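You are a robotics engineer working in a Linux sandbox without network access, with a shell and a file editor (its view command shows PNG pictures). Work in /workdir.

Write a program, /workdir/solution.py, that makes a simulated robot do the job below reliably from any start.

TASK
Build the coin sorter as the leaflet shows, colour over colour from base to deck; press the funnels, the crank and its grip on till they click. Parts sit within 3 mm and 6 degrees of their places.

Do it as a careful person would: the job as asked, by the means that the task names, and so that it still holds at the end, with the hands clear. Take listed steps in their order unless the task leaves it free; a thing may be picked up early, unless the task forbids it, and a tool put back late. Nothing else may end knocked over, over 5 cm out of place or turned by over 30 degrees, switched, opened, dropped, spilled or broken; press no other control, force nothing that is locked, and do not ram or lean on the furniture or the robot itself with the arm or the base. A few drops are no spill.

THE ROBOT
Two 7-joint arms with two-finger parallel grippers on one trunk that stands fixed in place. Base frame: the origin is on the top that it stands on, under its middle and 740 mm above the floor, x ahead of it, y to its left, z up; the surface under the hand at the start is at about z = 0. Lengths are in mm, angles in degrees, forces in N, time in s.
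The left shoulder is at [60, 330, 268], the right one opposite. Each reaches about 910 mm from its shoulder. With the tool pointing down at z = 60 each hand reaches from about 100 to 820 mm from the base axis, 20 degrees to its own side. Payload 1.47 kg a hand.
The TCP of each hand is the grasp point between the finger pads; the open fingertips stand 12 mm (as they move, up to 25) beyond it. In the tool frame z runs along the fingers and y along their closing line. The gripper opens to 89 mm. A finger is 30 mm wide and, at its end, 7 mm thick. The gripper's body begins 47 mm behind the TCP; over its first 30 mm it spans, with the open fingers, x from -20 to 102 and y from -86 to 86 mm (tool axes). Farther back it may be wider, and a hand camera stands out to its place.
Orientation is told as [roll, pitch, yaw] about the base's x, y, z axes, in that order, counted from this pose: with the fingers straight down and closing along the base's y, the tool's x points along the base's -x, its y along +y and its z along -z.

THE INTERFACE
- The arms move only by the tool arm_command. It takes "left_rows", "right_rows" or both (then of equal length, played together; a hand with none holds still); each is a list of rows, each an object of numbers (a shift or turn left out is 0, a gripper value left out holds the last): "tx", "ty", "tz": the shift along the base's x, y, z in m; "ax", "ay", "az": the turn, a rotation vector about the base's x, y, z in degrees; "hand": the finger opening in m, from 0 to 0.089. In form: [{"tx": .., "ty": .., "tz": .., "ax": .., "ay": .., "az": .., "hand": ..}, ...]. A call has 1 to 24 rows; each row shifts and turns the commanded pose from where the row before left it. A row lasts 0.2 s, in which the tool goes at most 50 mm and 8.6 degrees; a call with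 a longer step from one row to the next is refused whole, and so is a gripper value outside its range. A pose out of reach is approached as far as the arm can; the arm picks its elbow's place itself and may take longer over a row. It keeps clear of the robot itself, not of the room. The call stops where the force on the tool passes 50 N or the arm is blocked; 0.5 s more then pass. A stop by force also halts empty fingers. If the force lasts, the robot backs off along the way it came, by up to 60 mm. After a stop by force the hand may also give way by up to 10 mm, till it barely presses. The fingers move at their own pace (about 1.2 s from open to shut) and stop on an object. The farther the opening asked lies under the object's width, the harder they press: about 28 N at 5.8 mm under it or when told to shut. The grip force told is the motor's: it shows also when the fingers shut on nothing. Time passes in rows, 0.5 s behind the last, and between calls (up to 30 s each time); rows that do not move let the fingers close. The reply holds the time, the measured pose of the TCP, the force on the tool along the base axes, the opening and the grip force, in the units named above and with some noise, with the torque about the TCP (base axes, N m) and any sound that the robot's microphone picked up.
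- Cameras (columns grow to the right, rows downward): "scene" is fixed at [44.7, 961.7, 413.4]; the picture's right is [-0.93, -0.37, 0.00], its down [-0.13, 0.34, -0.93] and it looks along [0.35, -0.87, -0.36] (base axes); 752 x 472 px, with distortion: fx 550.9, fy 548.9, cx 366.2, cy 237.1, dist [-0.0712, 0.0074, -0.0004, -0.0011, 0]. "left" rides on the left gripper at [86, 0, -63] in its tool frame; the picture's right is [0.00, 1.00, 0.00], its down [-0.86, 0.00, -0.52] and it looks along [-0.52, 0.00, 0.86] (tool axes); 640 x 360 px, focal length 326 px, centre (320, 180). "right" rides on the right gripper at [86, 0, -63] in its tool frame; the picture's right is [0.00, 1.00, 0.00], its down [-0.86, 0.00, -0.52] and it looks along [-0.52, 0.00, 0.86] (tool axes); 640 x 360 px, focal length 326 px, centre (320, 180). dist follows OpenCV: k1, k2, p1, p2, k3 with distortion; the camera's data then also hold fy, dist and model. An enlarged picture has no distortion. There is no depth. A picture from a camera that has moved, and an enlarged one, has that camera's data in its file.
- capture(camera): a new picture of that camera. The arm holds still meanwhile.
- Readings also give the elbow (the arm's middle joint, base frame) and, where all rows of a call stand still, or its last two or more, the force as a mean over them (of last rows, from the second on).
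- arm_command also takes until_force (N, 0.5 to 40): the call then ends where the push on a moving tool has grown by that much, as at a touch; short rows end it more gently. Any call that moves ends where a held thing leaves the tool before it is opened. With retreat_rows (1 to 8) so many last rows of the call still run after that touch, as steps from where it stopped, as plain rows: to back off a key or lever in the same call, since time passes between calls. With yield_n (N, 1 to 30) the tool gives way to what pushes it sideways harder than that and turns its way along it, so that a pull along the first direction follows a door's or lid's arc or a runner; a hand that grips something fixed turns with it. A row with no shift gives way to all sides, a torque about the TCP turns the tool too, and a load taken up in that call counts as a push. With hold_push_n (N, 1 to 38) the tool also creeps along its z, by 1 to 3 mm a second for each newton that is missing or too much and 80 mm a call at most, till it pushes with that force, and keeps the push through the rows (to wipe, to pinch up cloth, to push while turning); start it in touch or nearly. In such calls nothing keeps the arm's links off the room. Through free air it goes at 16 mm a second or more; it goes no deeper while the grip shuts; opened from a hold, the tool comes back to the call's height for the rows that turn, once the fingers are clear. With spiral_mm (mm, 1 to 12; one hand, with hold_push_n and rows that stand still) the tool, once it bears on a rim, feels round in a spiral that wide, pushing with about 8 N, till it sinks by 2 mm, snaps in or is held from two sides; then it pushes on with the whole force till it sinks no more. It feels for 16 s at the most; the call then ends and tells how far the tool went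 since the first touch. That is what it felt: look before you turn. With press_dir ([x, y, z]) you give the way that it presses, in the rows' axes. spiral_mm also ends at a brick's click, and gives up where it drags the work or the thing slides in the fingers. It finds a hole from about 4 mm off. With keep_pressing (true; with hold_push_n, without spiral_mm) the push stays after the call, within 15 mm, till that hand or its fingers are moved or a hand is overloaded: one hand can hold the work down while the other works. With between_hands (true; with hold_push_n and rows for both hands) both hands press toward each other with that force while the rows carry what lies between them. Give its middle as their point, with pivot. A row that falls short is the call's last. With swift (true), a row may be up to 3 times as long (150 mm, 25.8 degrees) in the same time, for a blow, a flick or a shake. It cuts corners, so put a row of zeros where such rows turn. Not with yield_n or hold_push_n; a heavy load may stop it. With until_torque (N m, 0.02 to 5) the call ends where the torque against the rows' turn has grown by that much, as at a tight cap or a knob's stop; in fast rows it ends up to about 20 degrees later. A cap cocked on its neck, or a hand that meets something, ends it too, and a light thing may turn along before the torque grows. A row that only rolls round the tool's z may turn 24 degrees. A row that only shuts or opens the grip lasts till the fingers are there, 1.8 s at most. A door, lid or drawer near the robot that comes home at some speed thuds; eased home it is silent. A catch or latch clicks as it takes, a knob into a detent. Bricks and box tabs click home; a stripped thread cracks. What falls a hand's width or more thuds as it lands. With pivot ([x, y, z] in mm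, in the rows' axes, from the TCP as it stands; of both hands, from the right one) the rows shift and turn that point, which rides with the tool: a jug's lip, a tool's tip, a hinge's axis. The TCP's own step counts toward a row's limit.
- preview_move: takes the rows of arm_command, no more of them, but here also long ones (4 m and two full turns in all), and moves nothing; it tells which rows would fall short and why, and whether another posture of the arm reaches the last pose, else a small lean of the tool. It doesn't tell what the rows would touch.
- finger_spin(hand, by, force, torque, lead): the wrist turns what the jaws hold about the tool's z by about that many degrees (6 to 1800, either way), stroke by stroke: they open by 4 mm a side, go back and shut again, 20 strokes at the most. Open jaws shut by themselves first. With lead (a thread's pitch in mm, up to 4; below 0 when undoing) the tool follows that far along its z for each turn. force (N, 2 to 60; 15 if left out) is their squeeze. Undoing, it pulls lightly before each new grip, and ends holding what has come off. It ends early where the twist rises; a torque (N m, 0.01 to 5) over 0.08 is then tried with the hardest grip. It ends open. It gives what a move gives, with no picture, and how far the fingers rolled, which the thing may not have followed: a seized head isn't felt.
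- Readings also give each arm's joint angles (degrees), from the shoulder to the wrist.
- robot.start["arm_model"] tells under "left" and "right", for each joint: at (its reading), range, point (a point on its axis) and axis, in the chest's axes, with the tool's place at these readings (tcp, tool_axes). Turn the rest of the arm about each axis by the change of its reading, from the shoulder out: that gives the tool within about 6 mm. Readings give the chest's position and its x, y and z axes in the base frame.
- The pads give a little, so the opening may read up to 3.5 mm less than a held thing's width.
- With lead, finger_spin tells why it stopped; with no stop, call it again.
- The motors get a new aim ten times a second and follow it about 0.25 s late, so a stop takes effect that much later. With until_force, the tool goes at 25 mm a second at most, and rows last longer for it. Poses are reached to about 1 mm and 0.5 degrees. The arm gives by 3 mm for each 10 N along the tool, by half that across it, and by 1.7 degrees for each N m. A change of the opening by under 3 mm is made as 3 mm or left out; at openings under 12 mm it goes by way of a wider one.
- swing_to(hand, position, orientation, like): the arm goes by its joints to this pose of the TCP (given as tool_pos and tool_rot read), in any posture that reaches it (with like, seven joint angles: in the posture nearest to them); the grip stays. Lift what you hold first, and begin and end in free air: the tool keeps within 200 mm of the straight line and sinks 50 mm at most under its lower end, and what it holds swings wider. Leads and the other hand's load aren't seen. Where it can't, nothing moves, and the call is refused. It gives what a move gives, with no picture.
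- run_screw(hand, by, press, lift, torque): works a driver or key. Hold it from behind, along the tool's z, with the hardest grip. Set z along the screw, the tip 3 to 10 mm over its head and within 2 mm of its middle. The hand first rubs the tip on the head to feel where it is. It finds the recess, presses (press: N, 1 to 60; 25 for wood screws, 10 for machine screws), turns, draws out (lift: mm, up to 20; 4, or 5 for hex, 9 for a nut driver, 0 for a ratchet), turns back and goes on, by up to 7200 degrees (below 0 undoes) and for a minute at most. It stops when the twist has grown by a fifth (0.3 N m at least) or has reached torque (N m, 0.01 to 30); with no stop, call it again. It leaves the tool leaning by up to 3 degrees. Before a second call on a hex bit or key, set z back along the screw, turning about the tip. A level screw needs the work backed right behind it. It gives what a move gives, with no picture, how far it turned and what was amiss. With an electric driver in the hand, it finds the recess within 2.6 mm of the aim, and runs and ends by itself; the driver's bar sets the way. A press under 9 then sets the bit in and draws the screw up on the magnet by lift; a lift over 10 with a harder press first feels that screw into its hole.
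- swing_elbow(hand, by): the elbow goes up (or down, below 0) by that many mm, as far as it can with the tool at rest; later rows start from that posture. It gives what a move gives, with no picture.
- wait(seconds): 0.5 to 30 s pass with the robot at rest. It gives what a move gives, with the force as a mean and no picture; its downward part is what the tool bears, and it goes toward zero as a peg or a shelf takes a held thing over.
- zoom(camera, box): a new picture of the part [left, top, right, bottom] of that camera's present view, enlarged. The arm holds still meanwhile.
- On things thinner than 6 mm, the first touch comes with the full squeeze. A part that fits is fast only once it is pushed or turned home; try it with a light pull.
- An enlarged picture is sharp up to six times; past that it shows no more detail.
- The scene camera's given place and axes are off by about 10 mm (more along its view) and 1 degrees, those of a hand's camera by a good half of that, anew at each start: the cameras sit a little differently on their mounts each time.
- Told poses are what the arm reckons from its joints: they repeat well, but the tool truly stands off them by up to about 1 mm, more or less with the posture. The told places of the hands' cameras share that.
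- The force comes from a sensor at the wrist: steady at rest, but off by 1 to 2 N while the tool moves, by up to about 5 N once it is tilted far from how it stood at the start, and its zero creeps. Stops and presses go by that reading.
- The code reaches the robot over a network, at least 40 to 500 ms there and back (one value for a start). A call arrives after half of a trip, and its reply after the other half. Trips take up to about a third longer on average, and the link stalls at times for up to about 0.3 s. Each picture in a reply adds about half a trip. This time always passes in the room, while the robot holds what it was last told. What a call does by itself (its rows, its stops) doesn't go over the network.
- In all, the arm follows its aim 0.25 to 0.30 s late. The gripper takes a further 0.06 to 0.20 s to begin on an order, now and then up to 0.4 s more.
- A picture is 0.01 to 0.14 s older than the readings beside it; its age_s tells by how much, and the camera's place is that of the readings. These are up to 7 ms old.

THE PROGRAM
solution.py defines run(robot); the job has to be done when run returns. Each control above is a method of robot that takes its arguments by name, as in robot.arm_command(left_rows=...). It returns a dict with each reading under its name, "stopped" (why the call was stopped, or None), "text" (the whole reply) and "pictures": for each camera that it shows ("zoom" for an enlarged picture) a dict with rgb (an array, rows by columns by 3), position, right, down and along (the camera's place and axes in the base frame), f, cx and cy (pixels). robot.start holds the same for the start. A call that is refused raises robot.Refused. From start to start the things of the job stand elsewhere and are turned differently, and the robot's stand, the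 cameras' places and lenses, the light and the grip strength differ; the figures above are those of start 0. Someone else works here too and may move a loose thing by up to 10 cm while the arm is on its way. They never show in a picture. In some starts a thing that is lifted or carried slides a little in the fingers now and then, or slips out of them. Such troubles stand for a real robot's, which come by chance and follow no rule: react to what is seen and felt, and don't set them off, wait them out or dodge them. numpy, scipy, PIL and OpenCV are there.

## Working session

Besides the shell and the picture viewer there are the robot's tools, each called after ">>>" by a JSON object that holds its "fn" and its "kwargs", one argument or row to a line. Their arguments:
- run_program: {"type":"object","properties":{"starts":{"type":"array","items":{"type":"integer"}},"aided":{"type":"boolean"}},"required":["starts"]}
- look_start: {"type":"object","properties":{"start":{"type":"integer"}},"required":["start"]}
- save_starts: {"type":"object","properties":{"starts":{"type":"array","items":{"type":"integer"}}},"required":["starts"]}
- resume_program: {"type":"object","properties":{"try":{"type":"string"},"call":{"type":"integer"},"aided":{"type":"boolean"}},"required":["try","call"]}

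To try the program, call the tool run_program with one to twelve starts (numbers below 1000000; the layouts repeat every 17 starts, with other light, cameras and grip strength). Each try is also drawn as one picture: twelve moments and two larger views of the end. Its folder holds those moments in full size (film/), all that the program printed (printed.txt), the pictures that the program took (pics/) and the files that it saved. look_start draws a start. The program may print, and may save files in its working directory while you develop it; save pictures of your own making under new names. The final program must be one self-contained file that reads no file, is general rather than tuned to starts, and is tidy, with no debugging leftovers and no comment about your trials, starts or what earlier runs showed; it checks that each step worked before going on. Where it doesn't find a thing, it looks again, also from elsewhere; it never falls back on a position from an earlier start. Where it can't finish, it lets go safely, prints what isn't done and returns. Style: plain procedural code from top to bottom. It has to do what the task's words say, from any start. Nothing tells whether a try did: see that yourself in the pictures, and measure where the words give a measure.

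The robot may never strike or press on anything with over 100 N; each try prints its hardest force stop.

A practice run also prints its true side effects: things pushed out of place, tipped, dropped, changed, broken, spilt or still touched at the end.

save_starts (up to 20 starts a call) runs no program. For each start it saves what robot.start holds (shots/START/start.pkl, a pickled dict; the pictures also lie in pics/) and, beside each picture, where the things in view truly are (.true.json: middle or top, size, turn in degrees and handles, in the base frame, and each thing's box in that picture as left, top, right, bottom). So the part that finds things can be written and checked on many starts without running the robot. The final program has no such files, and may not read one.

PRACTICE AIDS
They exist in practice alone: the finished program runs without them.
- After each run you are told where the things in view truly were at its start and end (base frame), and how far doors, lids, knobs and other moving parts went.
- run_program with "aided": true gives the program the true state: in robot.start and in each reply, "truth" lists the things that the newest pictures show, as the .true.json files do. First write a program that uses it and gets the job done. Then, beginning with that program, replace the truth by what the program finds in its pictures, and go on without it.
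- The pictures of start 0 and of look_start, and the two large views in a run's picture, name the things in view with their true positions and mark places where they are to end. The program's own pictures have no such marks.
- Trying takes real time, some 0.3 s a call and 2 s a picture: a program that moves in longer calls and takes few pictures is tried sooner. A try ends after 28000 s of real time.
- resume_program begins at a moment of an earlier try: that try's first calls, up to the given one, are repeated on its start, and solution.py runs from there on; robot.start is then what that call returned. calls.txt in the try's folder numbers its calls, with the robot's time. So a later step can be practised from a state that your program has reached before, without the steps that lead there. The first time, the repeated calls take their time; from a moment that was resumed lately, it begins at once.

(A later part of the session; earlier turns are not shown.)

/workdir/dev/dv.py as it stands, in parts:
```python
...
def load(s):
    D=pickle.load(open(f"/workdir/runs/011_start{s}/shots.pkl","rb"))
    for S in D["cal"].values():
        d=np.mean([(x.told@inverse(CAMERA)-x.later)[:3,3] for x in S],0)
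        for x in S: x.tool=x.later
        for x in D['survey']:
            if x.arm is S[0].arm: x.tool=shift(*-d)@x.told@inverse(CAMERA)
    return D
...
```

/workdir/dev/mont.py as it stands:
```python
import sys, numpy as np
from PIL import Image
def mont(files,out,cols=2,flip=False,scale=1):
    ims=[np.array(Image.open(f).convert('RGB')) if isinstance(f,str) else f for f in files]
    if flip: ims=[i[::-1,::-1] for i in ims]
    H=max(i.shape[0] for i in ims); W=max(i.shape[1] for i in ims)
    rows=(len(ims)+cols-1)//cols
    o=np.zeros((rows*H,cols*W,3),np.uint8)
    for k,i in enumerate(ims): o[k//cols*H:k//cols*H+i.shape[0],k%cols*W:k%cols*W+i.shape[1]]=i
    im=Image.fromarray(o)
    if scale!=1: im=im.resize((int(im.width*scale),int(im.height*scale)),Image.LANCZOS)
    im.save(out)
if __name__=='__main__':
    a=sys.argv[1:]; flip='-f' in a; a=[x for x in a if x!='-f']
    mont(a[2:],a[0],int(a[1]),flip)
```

```bash
cd /workdir/dev; cat src/h_*.py src/i_*.py; cat harness.py build.sh ed.py rs.py
```

```text
# ---------------------------------------------------------------- taking a part and putting it down

def follow(job, item, shot):
    """Correct a part's pose by a picture in which it should be about where it was, and tell whether it is."""
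    things, last = seen_things(job, item), item.pose
    quality, pose = max(settle(item, last, [shot], things, 2),
                        find(item, [shot], things, area_around(middle_of(item), 15), heights=heights_for(item),
                             in_view=0.3), key=first)
    if note_pose(item, quality, pose) and max(pose_error(item, pose, last)) < 8:
        item.pose = aligned(item, pose, last)
        return True
    return False


def holds_load(job, arm):
    return max(arm.width - 4.5, 1.5) < opening_of(job, arm) < arm.width + 3


def close_on(job, item, plan):
    """Go to a part, correct the grasp by two pictures on the way down, and close the fingers on it."""
    arm, item.pose, plan.arm.width = plan.arm, plan.pose, plan.width
    travel(job, arm, plan.joints)
    set_fingers(job, arm, plan.width + PICK_PLAY)
    for _ in range(2):
        if not follow(job, item, photograph(job, arm, item)):
            raise Setback(f'the {item.name} does not lie as it did')
        _, near, tool, _ = stations(item, item.pose, plan.grasp)
        must_move(job, arm, near, until_force=8)
    item.missing = True
    if not move(job, arm, tool, stride=5, until_force=5) and norm((tool_of(job, arm) - tool)[:3, 3]) > 3:
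        job.refused.append(plan.joints)
        raise Setback(f'the fingers met something on their way to the {item.name}')
    set_fingers(job, arm, 0)
    pause(job)
    if not holds_load(job, arm):
        raise Setback(f'the fingers did not close on the {item.name}')
    item.missing, item.origin = False, item.pose
    arm.load, arm.grasp = item, inverse(tool_of(job, arm)) @ item.pose
    arm.grasp[1, 3] += place(inverse(plan.grasp), item.middle)[1] - place(arm.grasp, item.middle)[1]


def take(job, item, plan):
    close_on(job, item, plan)
    arm, lifted = plan.arm, stations(item, item.pose, plan.grasp)[3]
    must_move(job, arm, shift(z=20) @ arm.aim, stride=5)
    must_move(job, arm, shift(z=lifted[2, 3] - arm.aim[2, 3]) @ arm.aim)


def carry(job, arm, goals, depth):
    """Bring the load high over the handiest of the goals, and tell which that is; None if none can be reached."""
    for _ in range(4):
        way = best_way(job, arm, arm.load, goals, inverse(arm.grasp), arm.width, depth)
        if way is None:
            return None
        try:
            travel(job, arm, way[2])
            return way[1]
        except Setback:
            pause(job)
            if not holds_load(job, arm):
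                raise
    return None


def measure_load(job, arm, shot):
    """Correct by a picture how the part sits in the fingers; it may have slid."""
    item, best = arm.load, (0, None)
    if not holds_load(job, arm):
        raise Setback(f'the {item.name} has slipped out')
    pivot = place(inverse(item.pose) @ shot.tool, 12 * UP)
    for slide, tilt in [(0, 0), (5, 0), (0, 8), (0, -8), (10, 0), (0, 18), (0, -18), (6, 12), (6, -12), (15, 0)]:
        guess = varied(item.pose, np.r_[-slide * UP, tilt * shot.tool[:3, 1]], pivot)
        pose, share = fit(item, guess, [shot], [2, 0.4, 2, 0.7, 3, 1.5], axes=shot.tool[:3, :3],
                          widths=(10, 7, 5, 3, 2, 1.5))
        if share > best[0] + 0.03:
            best = share, pose
        if best[0] > 0.6:
            break
    if best[0] < 0.3:
        raise Setback(f'the {item.name} cannot be made out in the fingers')
    item.pose = best[1]
    arm.grasp = inverse(shot.tool) @ item.pose


def tool_for(arm, goal):
    """The pose of the tool that has its load at the goal, with the least turn from where it is."""
    return aligned(arm.load, goal, arm.load.pose) @ inverse(arm.grasp)


def let_go(job, arm):
    """Open the fingers and draw the hand back."""
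    item, arm.load = arm.load, None
    set_fingers(job, arm, arm.width + RELEASE_PLAY)
    far, near, _, _ = stations(item, item.pose, inverse(arm.grasp))
    must_move(job, arm, near, stride=8)
    must_move(job, arm, far)


def lay_down(job, arm, goals):
    """Put the load down at one of the goals and let go; tell whether any of them could be reached."""
    item, goal = arm.load, carry(job, arm, goals, 0)
    if goal is None:
        return False
    try:
        measure_load(job, arm, photograph(job, arm))
    except Setback:
        if not holds_load(job, arm):
            raise
    target = tool_for(arm, goal)
    if move(job, arm, shift(z=25) @ target, until_force=6):
        move(job, arm, shift(z=-3) @ target, stride=2, until_force=3)
    let_go(job, arm)
    item.missing = not follow(job, item, photograph(job, arm, item))
    return True


def set_aside(job, item):
    """Move a part to where there is room to take it in another way; tell whether that could be done."""
    for goals in places_aside(job, item):
        plan = plan_transfer(job, item, goals, 0)
        if plan is not None:
            take(job, item, plan)
            if not lay_down(job, plan.arm, goals):
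                raise Setback(f'the {item.name} cannot be set aside')
            return True
    return False


# ---------------------------------------------------------------- putting a part in

def shift_built(job, anchor, pose):
    """Take a new pose for a part of the sorter; what is built on it goes along, and if it went far, all does."""
    change = pose @ inverse(anchor.pose)
    far = norm((pose - anchor.pose)[:3, 3]) > 8
    for item in job.built[0 if far else job.built.index(anchor):]:
        item.pose = change @ item.pose


def measure_anchor(job, anchor, shots):
    """Correct by pictures where a part of the sorter is, and tell whether it is still about there."""
    things = seen_things(job, anchor) + [arm.load for arm in job.arms.values() if arm.load is not None]
    pose, share = fit(anchor, anchor.pose, shots, [3, 3, 0.4, 0.03, 0.03, 3], things, widths=(8, 5, 3, 2, 1.5))
    if share > 0.45:
        shift_built(job, anchor, pose)
    return share > 0.45


def locate_anchor(job, arms, anchor):
    """Search for a part of the sorter round the place where it was."""
    target = anchor.pose[:3, 3]
    for lean in (15, 30):
        shots = look_around(job, arms, target, [(400, lean)] * 2)
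        if measure_anchor(job, anchor, shots):
            return
        quality, pose = find(anchor, shots, [], area_around(target, 140), [LEVEL], [target[2]], in_view=0.4)
        if quality > 0.25:
            yaw = np.degrees(np.arctan2(*aligned(anchor, pose, anchor.pose)[1::-1, 0]))
            shift_built(job, anchor, shift(*pose[:2, 3], target[2]) @ turn(2, yaw))
            if measure_anchor(job, anchor, shots):
                return
    raise Setback(f'the {anchor.name} is not to be found')


def bear(job, arm, zero, push):
    """Move the aim so that the tool bears down with this force and gives way to the side."""
    felt = force_of(job, arm) - zero - push * UP
    along = arm.aim[:3, 2]
    step = 0.17 * (felt + along * (along @ felt))
    move(job, arm, shift(*(step * min(1, 3 / max(norm(step), 1e-6)))) @ arm.aim)
    pause(job)


def push_home(job, arm, target, clicks, most):
    """Go down to the tool's pose at which the part is home, giving way to the side; tell whether it got there.

    While the tool does not sink, the push grows up to the force most.
    """
    pause(job)
    zero, job.sounds = force_of(job, arm), ''
    move(job, arm, shift(z=-1) @ target, stride=3, until_force=4)
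    pause(job)
    push, stalled, before = 6, 0, np.inf
    for _ in range(40):
        felt, gap = (force_of(job, arm) - zero)[2], tool_of(job, arm)[2, 3] - target[2, 3]
        if 'snap' in job.sounds or (not clicks and gap < 1.5 and felt > 3) or stalled > 2 or gap < -4:
            break
        if before - gap < 0.6:
            stalled += push == most
            push = min(push + 6, most)
        before = gap
        bear(job, arm, zero, push)
    if norm(force_of(job, arm) - zero) > 4:
        move(job, arm, shift(*(tool_of(job, arm) - arm.aim)[:3, 3]) @ arm.aim)
    return 'snap' in job.sounds or -4 < gap < 1.5 + 2 * clicks


def put_in(job, arm, step):
    """Line the load up over its place by a picture, put it in and let go."""
    item, anchor, lined_up = step.item, step.anchor, False
    for nudge in [(0, 0), (0, 0), (0, 0), *around(1.5, (0, 180, 90, 270))]:
        if not lined_up and carry(job, arm, same_poses(item, goal_of(step)), step.depth) is None:
            break
        must_move(job, arm, shift(z=step.depth + 22) @ tool_for(arm, goal_of(step)), until_force=8)
        shot = photograph(job, arm)
        measure_load(job, arm, shot)
        lined_up = item.kind == 'deck' or measure_anchor(job, anchor, [shot])
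        if not lined_up:
            must_move(job, arm, stations(item, item.pose, inverse(arm.grasp))[3])
            locate_anchor(job, [arm], anchor)
            continue
        target = shift(*nudge) @ tool_for(arm, goal_of(step))
        must_move(job, arm, shift(z=step.depth + 14) @ target)
        if push_home(job, arm, target, step.clicks, 27 if step.clicks else 14):
            step.clicked = 'snap' in job.sounds
            return let_go(job, arm)
    raise Setback(f'the {item.name} does not go in')


def press(job, step):
    """Press a part that stands at its place down with the fingertips, till it clicks."""
    item = step.item
    opening, top = {'funnel': (34, 26), 'crank': (11, 12), 'grip': (0, 30)}[item.kind]
    ways = []
    for frame in turn(2, (0, 180)[:1 + bool(item.period)]):
        grasp = grasp_of(opening, top, 0, frame).pose
        for arm in free_arms(job):
            way = best_way(job, arm, item, same_poses(item, goal_of(step)), grasp, opening - PICK_PLAY)
            ways += [(way[0] + 30 * arm.resting, arm, grasp, *way[1:])] if way else []
    if not ways:
        raise Setback(f'the {item.name} cannot be reached to press it')
    _, arm, grasp, planned, joints = min(ways, key=first)
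    travel(job, arm, joints)
    set_fingers(job, arm, opening)
    if not follow(job, item, photograph(job, arm, item)):
        raise Setback(f'the {item.name} does not stand as it did')
    seat = shift(*item.pose[:2, 3] - planned[:2, 3]) @ planned
    far, near, tool, _ = stations(item, seat, grasp)
    must_move(job, arm, shift(z=5) @ near, until_force=8)
    push_home(job, arm, tool, True, 38)
    step.clicked |= 'snap' in job.sounds
    must_move(job, arm, far)
    return arm


def sits_right(job, step, shots):
    """Whether the pictures show the part at its place; its pose is set to what they show."""
    item, goal = step.item, goal_of(step)
    quality, pose = settle(item, goal, shots, seen_things(job, item), 3)
    off, turned = pose_error(item, pose, goal)
    item.missing, item.pose = quality < 0.35, aligned(item, pose, goal)
    return not item.missing and off < 2.6 and turned < 4


def confirm(job, step, shots):
    """Whether the part sits at its place, by the pictures or else by a closer look from two sides."""
    item = step.item
    if not (measure_anchor(job, step.anchor, shots) and sits_right(job, step, shots)):
        item.missing, item.pose = False, goal_of(step)
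        shots = look_around(job, free_arms(job), middle_of(item), [(240, 30)] * 2, item, margin=50)
        measure_anchor(job, step.anchor, shots)
        if not sits_right(job, step, shots):
            return False
    item.pose = goal_of(step)
    return True
# ---------------------------------------------------------------- the job

TRIES = 5


def withdraw(job, arm):
    """Rise clear of the parts; fingers that hold nothing for certain open first."""
    pause(job)
    arm.aim = tool_of(job, arm)
    if arm.load is not None and not holds_load(job, arm):
        arm.load.missing, arm.load = True, None
    if arm.load is None:
        if opening_of(job, arm) < arm.width + 5:
            set_fingers(job, arm, arm.width + PICK_PLAY)
        move(job, arm, arm.aim @ shift(z=-40))
    lowest = place(arm.aim, hand_balls(job, arm)[:, :3])[:, 2].min()
    move(job, arm, shift(z=max(CRUISING_HEIGHT - lowest, 30)) @ arm.aim)


def put_back(job, arm):
    """Get rid of the load safely: where it came from, on a spare place, or on what is under the hand."""
    item = arm.load
    for goals in [same_poses(item, item.origin), *places_aside(job, item)]:
        if lay_down(job, arm, goals):
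            return
    move(job, arm, shift(z=-underside(item, item.pose)) @ arm.aim, until_force=3)
    let_go(job, arm)
    item.missing = True


def free_hand(job, arm):
    """Get a hand clear of the parts and empty."""
    for _ in range(3):
        try:
            withdraw(job, arm)
            if arm.load is not None:
                put_back(job, arm)
            return
        except Setback as setback:
            print(f'Setback: {setback}.')


def recover(job, setback):
    """After a setback, get the hands free and search for the parts that have gone missing."""
    print(f'Setback: {setback}.')
    for arm in job.arms.values():
        if not arm.resting:
            free_hand(job, arm)
    try:
        for item in job.kit * 2:
            if item.missing and item.pose is not None and not locate(job, item):
                item.pose = None
    except Setback as setback:
        print(f'Setback: {setback}.')


def look_over_sorter(job, anchor):
    """Measure a part of the sorter anew; of the parts on it, those that do not sit right count as not built."""
    shots = look_around(job, free_arms(job), middle_of(anchor), [(320, 25)] * 2, anchor, margin=15)
    if not measure_anchor(job, anchor, shots):
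        locate_anchor(job, free_arms(job), anchor)
    for step in job.steps:
        if step.anchor is anchor and step.item in job.built and not confirm(job, step, shots):
            job.built.remove(step.item)
            raise Setback(f'the {step.item.name} does not sit right')


def bring(job, step):
    """Take a part to its place, by way of a spare place if it cannot go there as it lies. Tells the arm."""
    item = step.item
    for _ in range(3):
        if item.missing and not locate(job, item):
            raise Setback(f'the {item.name} is not to be found')
        plan = plan_step(job, step)
        if plan is not None:
            take(job, item, plan)
            put_in(job, plan.arm, step)
            return plan.arm
        if step.tries == 1 or not set_aside(job, item):
            break
    raise Setback(f'the {item.name} cannot be reached')


def stands_at_place(step):
    off, turned = pose_error(step.item, step.item.pose, goal_of(step))
    return off < 7 and turned < 12


def do_step(job, step):
    """Put a part in, press it till it clicks if it is to, and make sure that it sits right."""
    item = step.item
    if item.kind == 'deck':
        look_over_sorter(job, step.anchor)
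    if item.missing or not (step.clicks and stands_at_place(step)):
        arm = bring(job, step)
        seated = confirm(job, step, [photograph(job, arm)])
    else:
        seated = False
    if step.clicks and not (seated and step.clicked) and not item.missing and stands_at_place(step):
        arm = press(job, step)
        seated = confirm(job, step, [photograph(job, arm)])
    if not seated:
        raise Setback(f'the {item.name} does not sit right')
    job.built.append(item)
    job.refused = []


def make_room_ahead(job):
    """Set aside the parts near the base that the growing sorter would put out of reach."""
    for step in job.steps:
        item = step.item
        if step.anchor is job.kit[0] or item.missing or distance(job.kit[:1], middle_of(item), 150.0) == 150:
            continue
        try:
            plan = plan_ahead(job, step)
            if plan is None or plan.cost > 250:
                set_aside(job, item)
        except Setback as setback:
            recover(job, setback)


def build(job):
    """Go through the leaflet's steps, stage by stage; within a stage, a part that gives trouble waits its turn."""
    while True:
        waiting = [step for step in job.steps if step.item not in job.built]
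        if not waiting:
            return
        step = min(waiting, key=lambda step: (step.stage, step.tries))
        if step.tries == TRIES:
            raise Setback(f'the {step.item.name} could not be put in')
        step.tries += 1
        try:
            do_step(job, step)
        except Setback as setback:
            recover(job, setback)


def run(robot):
    kit = make_kit()
    job = Record(robot=robot, readings=dict(robot.start), sounds='', room=make_room(), kit=kit, built=kit[:1],
                 steps=make_steps(kit), arms={name: make_arm(robot.start, name) for name in HANDS}, overview=[],
                 refused=[], dice=np.random.default_rng(0))
    for arm in job.arms.values():
        arm.aim = tool_of(job, arm)
    try:
        survey(job)
        make_room_ahead(job)
        build(job)
    except Setback as setback:
        print(f'Stopped: {setback}.')
    for arm in job.arms.values():
        park(job, arm)
    missing = [item.name for item in kit if item not in job.built]
    print('Not done: ' + ', '.join(missing) + '.' if missing else 'The coin sorter is built.')
# ---- dev harness
import pickle, time, copy, sys, traceback
np.set_printoptions(precision=1, suppress=True, linewidth=250)
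LOG = open('log.txt', 'w', buffering=1)
DEV = Record(job=None, t=0, n=0, calls=0, depth=0, text='')
def log(*a): print(f'{DEV.t:6.1f} #{DEV.calls:<4d}' + ' ' * DEV.depth, *a, file=LOG)
def brief(v):
    if isinstance(v, np.ndarray):
        if v.shape == (4, 4): return f'<{v[:3, 3]} z{(v[:3, 2] * 100).round().astype(int)} a{np.degrees(np.arctan2(v[1, 0], v[0, 0])):.1f}>'
        return str(v) if v.size < 10 else '[..]'
    if hasattr(v, 'name'): return v.name
    if hasattr(v, 'item') and hasattr(v, 'anchor'): return v.item.name
    if hasattr(v, 'rgb'): return f'shot{v.n}'
    if hasattr(v, 'joints'): return f'plan {v.arm.name} c{v.cost:.0f} tool {brief(v.pose @ v.grasp)} q{v.joints.round()}'
    if isinstance(v, (float, np.floating)): return f'{v:.2f}'
    if isinstance(v, (tuple, list)): return '(' + ','.join(map(brief, v[:8])) + ')' if len(v) < 9 else '(..)'
    return '' if isinstance(v, Record) else str(v)
def wrap(name, args=(), start=False, after=None):
    f = globals()[name]
    def g(*a, **k):
        t = time.process_time(); head = name + ' ' + ' '.join(brief(a[i]) for i in args if i < len(a))
        if start: log('>', head)
        DEV.depth += 1
        try: r = f(*a, **k)
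        except Setback as e:
            DEV.depth -= 1; log(head, '!!', e); raise
        DEV.depth -= 1; t = time.process_time() - t
        if not start or r is not None or after: log(head, '=', brief(r), after(*a) if after else '', f'[{t:.0f}s]' if t > 2 else '')
        return r
    globals()[name] = g
_order = order
def order(job, control, **k):
    DEV.job = job; DEV.calls += 1
    try: r = _order(job, control, **k)
    except Setback as e:
        log('REFUSED', control, str(e.__context__)[:200], k.get('like') and np.array(k['like']).round()); raise
    DEV.t = r.get('time_s', DEV.t)
    extra = [l for l in r['text'].split('\n') if l and not l.startswith(('left_', 'right_', 'chest', 'time_s', 'left j', 'right j'))]
    text = ' / '.join(extra).replace('the force on the tool changed by as much as was asked', 'touch').split('; the commanded')
    if extra and control not in ('capture', 'zoom'): log('   |', control, text[0][:200], r.get('heard', '') if len(text) > 1 else '')
    return r
_photograph = photograph
def photograph(job, arm, *a, **k):
    s = _photograph(job, arm, *a, **k); DEV.n += 1; s.n = DEV.n
    pickle.dump(dict(arm=arm.name, mount=arm.mount, gains=arm.gains, tool=s.tool, focal=s.focal, centre=s.centre, opening=opening_of(job, arm),
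                     png=cv2.imencode('.png', s.rgb)[1], poses=[None if p.missing else p.pose for p in job.kit], room=[(t.name, t.pose) for t in job.room],
                     load=arm.load and job.kit.index(arm.load)), open(f'shot{s.n}.pkl', 'wb'))
    return s
_fit = fit
def fit(item, pose, shots, *a, **k):
    r = _fit(item, pose, shots, *a, **k); DEV.share = r[1]; DEV.fits = getattr(DEV, 'fits', 0) + 1
    return r
_bear = bear
def bear(job, arm, zero, push):
    log(f'  bear {push}: at', tool_of(job, arm)[:3, 3], 'aim', arm.aim[:3, 3], 'F', force_of(job, arm) - zero, 'w', opening_of(job, arm)); return _bear(job, arm, zero, push)
_measure_load = measure_load
def measure_load(job, arm, shot):
    g = arm.grasp; DEV.fits = 0
    try: _measure_load(job, arm, shot)
    finally:
        m = arm.load.middle; d = arm.grasp @ inverse(g)
        log(f'measure_load shot{shot.n} d', place(arm.grasp, m) - place(g, m), Rotation.from_matrix(d[:3, :3]).as_rotvec(degrees=True), f'share {DEV.share:.2f} fits {DEV.fits} w', opening_of(job, arm))
_settle = settle
def settle(*a, **k):
    r = _settle(*a, **k); DEV.q = r[0]; return r
_note = note_pose
def note_pose(item, quality, pose):
    DEV.q = quality; return _note(item, quality, pose)
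sh = lambda job, item, *a: f'{DEV.share:.2f} {brief(item.pose)}'
qu = lambda job, item, *a: f'q{DEV.q:.2f} {brief(item.pose)}'
_find = find
def find(item, shots, things, area=BENCH, *a, **k):
    t = time.process_time(); r = _find(item, shots, things, area, *a, **k)
    if np.ptp(area[:, 0]) > 40 and (item.kind != 'base' or len(shots) > 1): log('find', item.name, f'{shots[0].n}-{shots[-1].n}', brief(r), f'[{time.process_time() - t:.0f}s]')
    return r
wrap('calibrate', (1,), after=lambda job, arm, base: f'{DEV.share:.2f} {brief(base.pose)} mount {arm.mount[:3, 3]}')
wrap('inspect', (1,), after=lambda job, item: f'shot{DEV.n} ' + qu(job, item)); wrap('locate', (1,), True); wrap('plan_transfer', (1,)); wrap('follow', (1, 2), after=qu)
wrap('measure_anchor', (1,), after=sh); wrap('push_home', (2,), after=lambda job, arm, *a: brief(tool_of(job, arm)) + job.sounds.strip())
wrap('sits_right', (1, 2), after=lambda job, step, s: f'q{DEV.q:.2f} off {(inverse(goal_of(step)) @ step.item.pose)[:3, 3]} {brief(pose_error(step.item, step.item.pose, goal_of(step)))}')
wrap('do_step', (1,), True); wrap('withdraw', (1,), True); wrap('carry', (1,), after=lambda job, arm, *a: f'{joints_of(job, arm).round()}')
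for name in ('set_aside', 'press', 'put_back', 'look_over_sorter'): wrap(name, (1,), True)
wrap('locate_anchor', (2,), True); wrap('spare_places', (1,)); wrap('check_loose_parts', (), after=lambda job, s: [i.name for i in job.kit if i.missing])
_run = run
def run(robot):
    t = time.time()
    try: _run(robot)
    except Exception:
        log(traceback.format_exc()); print(traceback.format_exc()[-600:])
    log('end; cpu', round(time.process_time()), 'wall', round(time.time() - t))
#!/bin/bash
# usage: build.sh [extra files]; concatenates src into ../solution.py
cd /workdir/dev
python - "$@" <<'P'
import glob,sys
parts=[open(f).read().strip('\n') for f in sorted(glob.glob('src/*.py'))+sys.argv[1:]]
open('../solution.py','w').write('\n\n\n'.join(parts)+'\n')
P
python -m py_compile ../solution.py && wc -l ../solution.py
def sub(p,a,b,n=1):
    p='/workdir/dev/'+p if '/' in p or p=='harness.py' else __import__('glob').glob(f'/workdir/dev/src/{p}_*.py')[0]
    s=open(p).read(); assert s.count(a)>=1,(p,a); open(p,'w').write(s.replace(a,b) if n==0 else s.replace(a,b,n))
def putdef(p,name,text):
    import re,glob
    p=glob.glob(f'/workdir/dev/src/{p}_*.py')[0]; s=open(p).read()
    m=re.search(rf'^def {name}\(.*?(?=^\S|\Z)',s,re.S|re.M); i=m.start()
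    m2=re.search(r'^\S',s[i+4:],re.M); m2=re.search(r'\n\n\n(?=\S)',s[i:]); j=i+m2.start()+3 if m2 else len(s)
    open(p,'w').write((s[:i]+(text.strip('\n')+'\n\n\n' if text.strip() else '')+s[j:]).rstrip('\n')+'\n')
from dv import *
import glob as _g
def rundir(n,s=None):
    g=_g.glob(f'/workdir/runs/{int(n):03d}_start{"*" if s is None else s}'); return g[0]
def getshot(d,n):
    D=pickle.load(open(f'{d}/shot{n}.pkl','rb'))
    arm=Record(name=D['arm'],mount=D['mount'],gains=D['gains'],load=None)
    kit=make_kit()
    for p,q in zip(kit,D['poses']): p.pose=q; p.missing=q is None
    room=make_room()
    for name,pose in D['room']:
        if name=='leaflet': L=make_leaflet(); L.pose=pose; L.missing=False; room.append(L)
    s=Record(arm=arm,rgb=cv2.imdecode(D['png'],1),tool=D['tool'],focal=D['focal'],centre=D['centre'],fingers=thing('fingers',finger_solids(D['opening']),D['tool']),layers={},kit=kit,room=room,n=n,D=D)
    return s
def named(s,name): return next(p for p in s.kit if p.name==name)
def others(s,item): return [p for p in s.kit+s.room if p.pose is not None and p is not item and p.name!='bounds']
if __name__=='__main__':
    a=sys.argv[1:]; raw='-r' in a; a=[x for x in a if x!='-r']; d=rundir(*a[0].split(':')); ims=[]
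    for n in a[1:]:
        s=getshot(d,int(n)); K=[p for p in s.kit if p.pose is not None]
        im=s.rgb.copy() if raw else cv2.resize(draw(s,K,things=K),None,fx=.5,fy=.5,interpolation=cv2.INTER_AREA)
        cv2.putText(im,n,(4,16),0,.5,(255,255,0),1); ims.append(im)
    mont(ims,'/tmp/v.png',2)
```

```bash
cd /workdir/dev; cat dv.py t10.py t11.py; ls ../runs | tail -20; python rs.py 15:4 55 56 57 58
```

```text
import glob,pickle,json,sys,time
import numpy as np
np.set_printoptions(precision=2,suppress=True,linewidth=200)
for _f in sorted(glob.glob('/workdir/dev/src/*.py')): exec(compile(open(_f).read(),_f,'exec'))
from mont import mont
STARTS=[35,36,37,38,39,40,41,43,44,47,49,50]
def load(s):
    D=pickle.load(open(f"/workdir/runs/011_start{s}/shots.pkl","rb"))
    for S in D["cal"].values():
        d=np.mean([(x.told@inverse(CAMERA)-x.later)[:3,3] for x in S],0)
        for x in S: x.tool=x.later
        for x in D['survey']:
            if x.arm is S[0].arm: x.tool=shift(*-d)@x.told@inverse(CAMERA)
    return D
NAMES={'dime':'green','cent':'red','nickel':'blue','quarter':'orange'}
def truth_name(n):
    w=n.split()
    if w[0] in NAMES: return NAMES[w[0]]+' '+w[-1]
    return {'sorter base':'base','sorter pillar':'pillar','sorting deck':'deck','sorter crank':'crank','crank grip':'grip','coin sorter leaflet':'leaflet'}.get(n,n)
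def truth_kit(truth):
    kit=make_kit()
    for t in truth:
        n=truth_name(t['name']); p=next((p for p in kit if p.name==n and p.pose is None),None)
        if p is None: continue
        p.truth=t
        R=turn(2,t['yaw'])
        if t['tilt']>60: R=R@turn(0,90)
        p.pose=shift(*t['centre'])@R@shift(*-p.middle)
        if t['tilt']==0: p.pose[2,3]=t['foot_top_z'][0]
    return kit
def draw(shot,items,k=2,things=(),im=None,col=(0,255,255)):
    if im is None: im=cv2.resize(shot.rgb,None,fx=k,fy=k,interpolation=cv2.INTER_CUBIC)
    for it in items:
        if it.pose is None: continue
        P,_=shown_contours(shot,it,it.pose,[t for t in things if t is not it and t.pose is not None])
        for u in (project(shot,place(it.pose,P))+.5)*k-.5: cv2.circle(im,(int(u[0]*16),int(u[1]*16)),12,col,-1,cv2.LINE_AA,4)
    return im
def loadcal(s):
    D=load(s); D['kit']=kit=truth_kit(D['truth'])
    for h,S in D['cal'].items():
        pose=kit[0].pose
        for w in((24,16,12,8),(8,5,3,2,1.5)): pose,q=fit(kit[0],pose,S,[5,5,.01,.01,.01,3],widths=w,mount_slack=[6,6,8,1,1,1])
    return D
def prep(s):
    D=loadcal(s)
    for h in HANDS: balance_white(D['arms'][h],[x for x in D['survey'] if x.arm.name==h])
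    return D
def err(p,pose,truth):
    c=place(pose,p.middle); T=[t for t in truth if truth_name(t['name'])==p.name]
    if not T: return f'at {c.round()} ax{pose[:3,2].round(1)}'
    t=min(T,key=lambda t:norm(c-t['centre'])); d=c-t['centre']
    tl=angle_between(pose[:3,2],UP); yw=(np.degrees(np.arctan2(pose[1,0],pose[0,0]))-t['yaw']+p.period/2)%p.period-p.period/2 if p.period else 0
    return ('BAD' if norm(d)>4 else '')+f"{d.round(0).astype(int)}"+(f" t{tl:.0f}/{t['tilt']}" if tl>2 or t['tilt'] else '')+(f' y{yw:.0f}' if abs(yw)>1.5 else '')
from rs import *
d=rundir(14); S=[getshot(d,n) for n in range(1,9)]; last=getshot(d,19); cal={'right':last.arm,'left':getshot(d,83).arm}
import pickle
start=pickle.load(open(glob.glob('/workdir/shots/0/start.pkl')[0],'rb'))
job=Record(readings=dict(start),room=last.room,kit=last.kit,built=last.kit[:1],steps=make_steps(last.kit),arms={n:make_arm(start,n) for n in HANDS},overview=S,refused=[],dice=np.random.default_rng(0))
for s in S: s.arm=cal[s.arm.name]
for arm in job.arms.values():
    spot = shift(330, 1.25 * arm.shoulder[1] + 90 * (arm.shoulder[1] < 0), 350)
    arm.rest=min(filter(None,[best_posture(job, arm, [spot @ turn(2, yaw) @ FINGERS_DOWN]) for yaw in range(0, 360, 30)]), key=first)[1]
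g=job.kit[-1]; note_pose(g,1,g.pose)
t=time.time(); print(plan_ahead(job,job.steps[-1]),time.time()-t)
print(spare_places(job,g))
for goals in places_aside(job,g):
    t=time.time(); p=plan_transfer(job,g,goals,0); print(p and (p.cost,p.arm.name,(p.pose@p.grasp)[:3,2],p.width),time.time()-t)
print(goals[:,:3,2])
g.pose=goals[1]; p=plan_ahead(job,job.steps[-1]); print(p and (p.cost,p.arm.name,(p.pose@p.grasp)[:3,2],p.width))
from rs import *
from scipy.optimize import minimize
sets=[(0,(19,20)),(0,(21,)),(4,(21,22)),(4,(110,)),(3,(97,)),(3,(21,22)),(6,(21,22))]
data=[]
for s,ns in sets:
    S=[getshot(rundir(15,s),n) for n in ns]; data.append((S,named(getshot(rundir(15,s),max(ns)+(ns[0]<30 and len(ns)>1)),'grip').pose))
def model(r,L,c,rt,h1,h0):
    return part('grip','cream',[lathe([(h1,0),(r,0),(r,L-c),(rt,L),(0,L),(0,11),(h0,11),(h0,h1-h0)])],[LEVEL])
def ev(v,pr=False):
    it=model(*v); out=[]
    for S,p in data:
        p=p.copy(); p[2,3]=v[0]+.4
        p,sh=fit(it,p,S,[3,3,.02 if not pr else 5,.05,.05,3],widths=(10,7,5,3,2,1.5)); out.append(sh)
        if pr: print(round(sh,2),p[:3,3])
    return np.mean(out)
v=np.array([10.5,29,3.5,7,5.3,4.1]); best=ev(v); print(best)
for st in (.3,.3,.15,.1):
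  for k in range(6):
    for sg in (1,-1):
        w=v.copy(); w[k]+=sg*st; e=ev(w)
        if e>best: best,v=e,w; break
print(v,best); ev(v,True)
010_start20
011_start35
011_start36
011_start37
011_start38
011_start39
011_start40
011_start41
011_start43
011_start44
011_start47
011_start49
011_start50
012_start0
013_start0
014_start0
015_start0
015_start3
015_start4
015_start6
```

View /tmp/v.png

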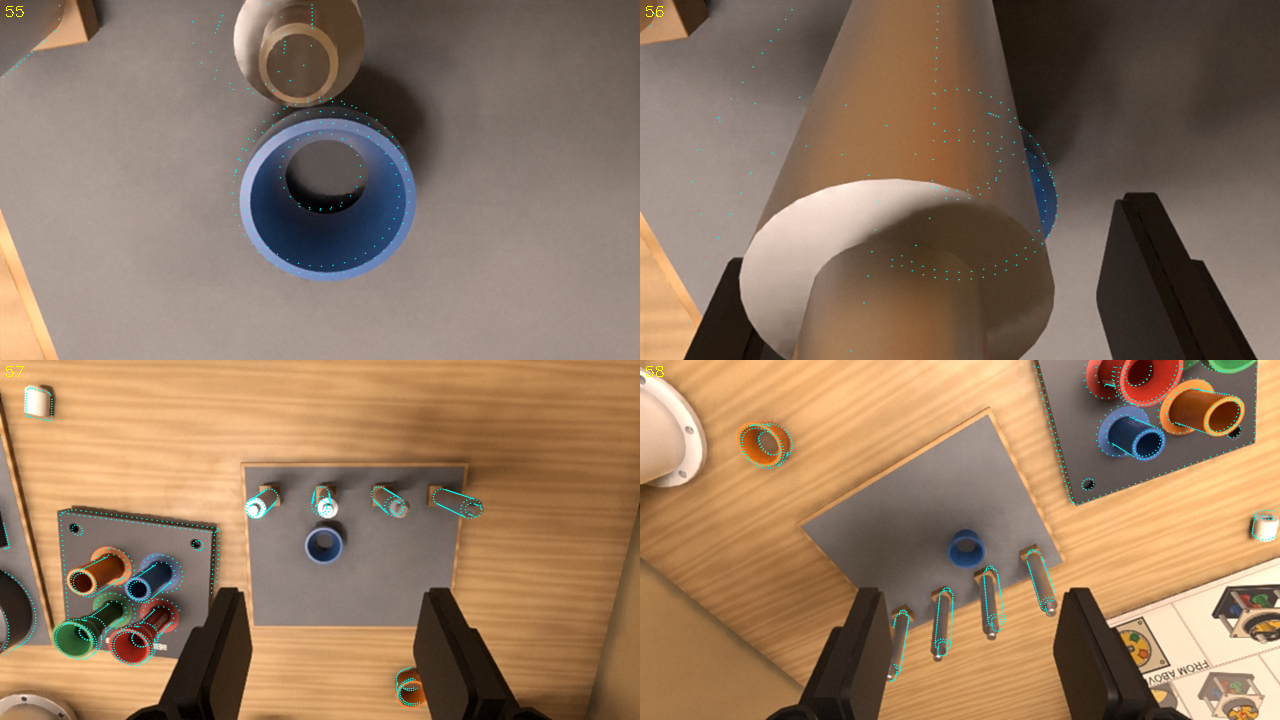

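```bash
cd /workdir/dev; python - <<'P'
import json,glob
for s in range(17):
    f=glob.glob(f'/workdir/shots/{s}/**/*.true.json',recursive=True)
    seen={}
    for g in f:
        T=json.load(open(g))
        T=T if isinstance(T,list) else T.get('things',T)
        for t in T:
            if any(k in t['name'] for k in ('pillar','grip','base','leaflet')): seen[(t['name'],tuple(t['centre']))]=t
    print(s,[(k[0].split()[-1],[round(x) for x in k[1]],t.get('yaw'),t.get('tilt')) if 'pillar' not in k[0] else round(k[1][2]) for k,t in seen.items()])
P
grep -n "find pillar\|follow pillar" ../runs/015_start4/log.txt | head -20
```

```text
0 [('base', [345, 90, 11], -90.0, 0), 64, 64, 64, 64]
1 [('base', [286, 30, 11], -169.0, 0), 64, 64, 64, 64]
2 [('base', [343, 145, 11], -82.0, 0), 64, 64, 64, 64]
3 [('base', [222, 87, 11], -10.0, 0), 64, 64, 64, 64]
4 [('base', [286, 139, 11], -98.0, 0), 64, 64, 64, 64]
5 [('base', [381, 35, 11], 106.0, 0), 64, 64, 64, 64]
6 [('base', [344, 133, 11], -95.0, 0), 64, 64, 64, 64]
7 [('base', [423, 30, 11], 4.0, 0), 64, 64, 64, 64]
8 [('base', [299, 146, 11], 99.0, 0), 64, 64, 64, 64]
9 [('base', [282, 140, 11], -9.0, 0), 64, 64, 64, 64]
10 [('base', [285, 136, 11], 83.0, 0), 64, 64, 64, 64]
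11 [('base', [372, 144, 11], -82.0, 0), 64, 64, 64, 64]
12 [('base', [356, 126, 11], -93.0, 0), 64, 64, 64, 64]
13 [('base', [290, 94, 11], -99.0, 0), 64, 64, 64, 64]
14 [('base', [429, 128, 11], -79.0, 0), 64, 64, 64, 64]
15 [('base', [351, 134, 11], -180.0, 0), 64, 64, 64, 64]
16 [('base', [416, 115, 11], -94.0, 0), 64, 64, 64, 64]
15:  96.3 #60   find pillar 1-8 (0.58,<[ 405.  -235.9    9.3] z[  1   4 100] a9.8>) [2s]
16:  96.3 #60   find pillar 1-8 (0.54,<[407.8 -96.2  -1.8] z[  0   0 100] a-11.0>) [2s]
17:  96.3 #60   find pillar 1-8 (0.63,<[406.9 -35.5   7.7] z[  0   0 100] a0.6>) [2s]
18:  96.3 #60   find pillar 1-8 (0.53,<[ 407.4 -164.5    1.7] z[  0   0 100] a4.9>) [2s]
179: 656.9 #413   follow pillar shot69 = True q0.82 <[ 406.8 -234.5    7.5] z[  0   0 100] a159.9> 
180: 660.7 #416   follow pillar shot70 = True q0.87 <[ 407.3 -234.6    8.5] z[  0   0 100] a159.9> 
190: 700.5 #442   follow pillar shot73 = False q0.86 <[ 406.4 -102.5    7.6] z[  0   0 100] a0.7> 
195: 710.5 #449   follow pillar shot74 = True q0.86 <[406.6 -36.3   7.2] z[  0   0 100] a135.6> 
196: 714.2 #452   follow pillar shot75 = True q0.90 <[407.3 -37.    9.2] z[  0   0 100] a135.6> 
207: 750.0 #477   follow pillar shot78 = True q0.81 <[ 406.3 -168.1    7.4] z[  0   0 100] a109.9> 
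208: 753.5 #480   follow pillar shot79 = True q0.83 <[ 406.3 -168.6    8.3] z[  0   0 100] a109.9> 
220: 805.4 #512   follow pillar shot84 = True q0.89 <[ 407.5 -101.2    7.2] z[  0   0 100] a-14.3> 
221: 809.1 #515   follow pillar shot85 = True q0.83 <[ 407.2 -101.2    7.9] z[  0   0 100] a-14.3> 
```

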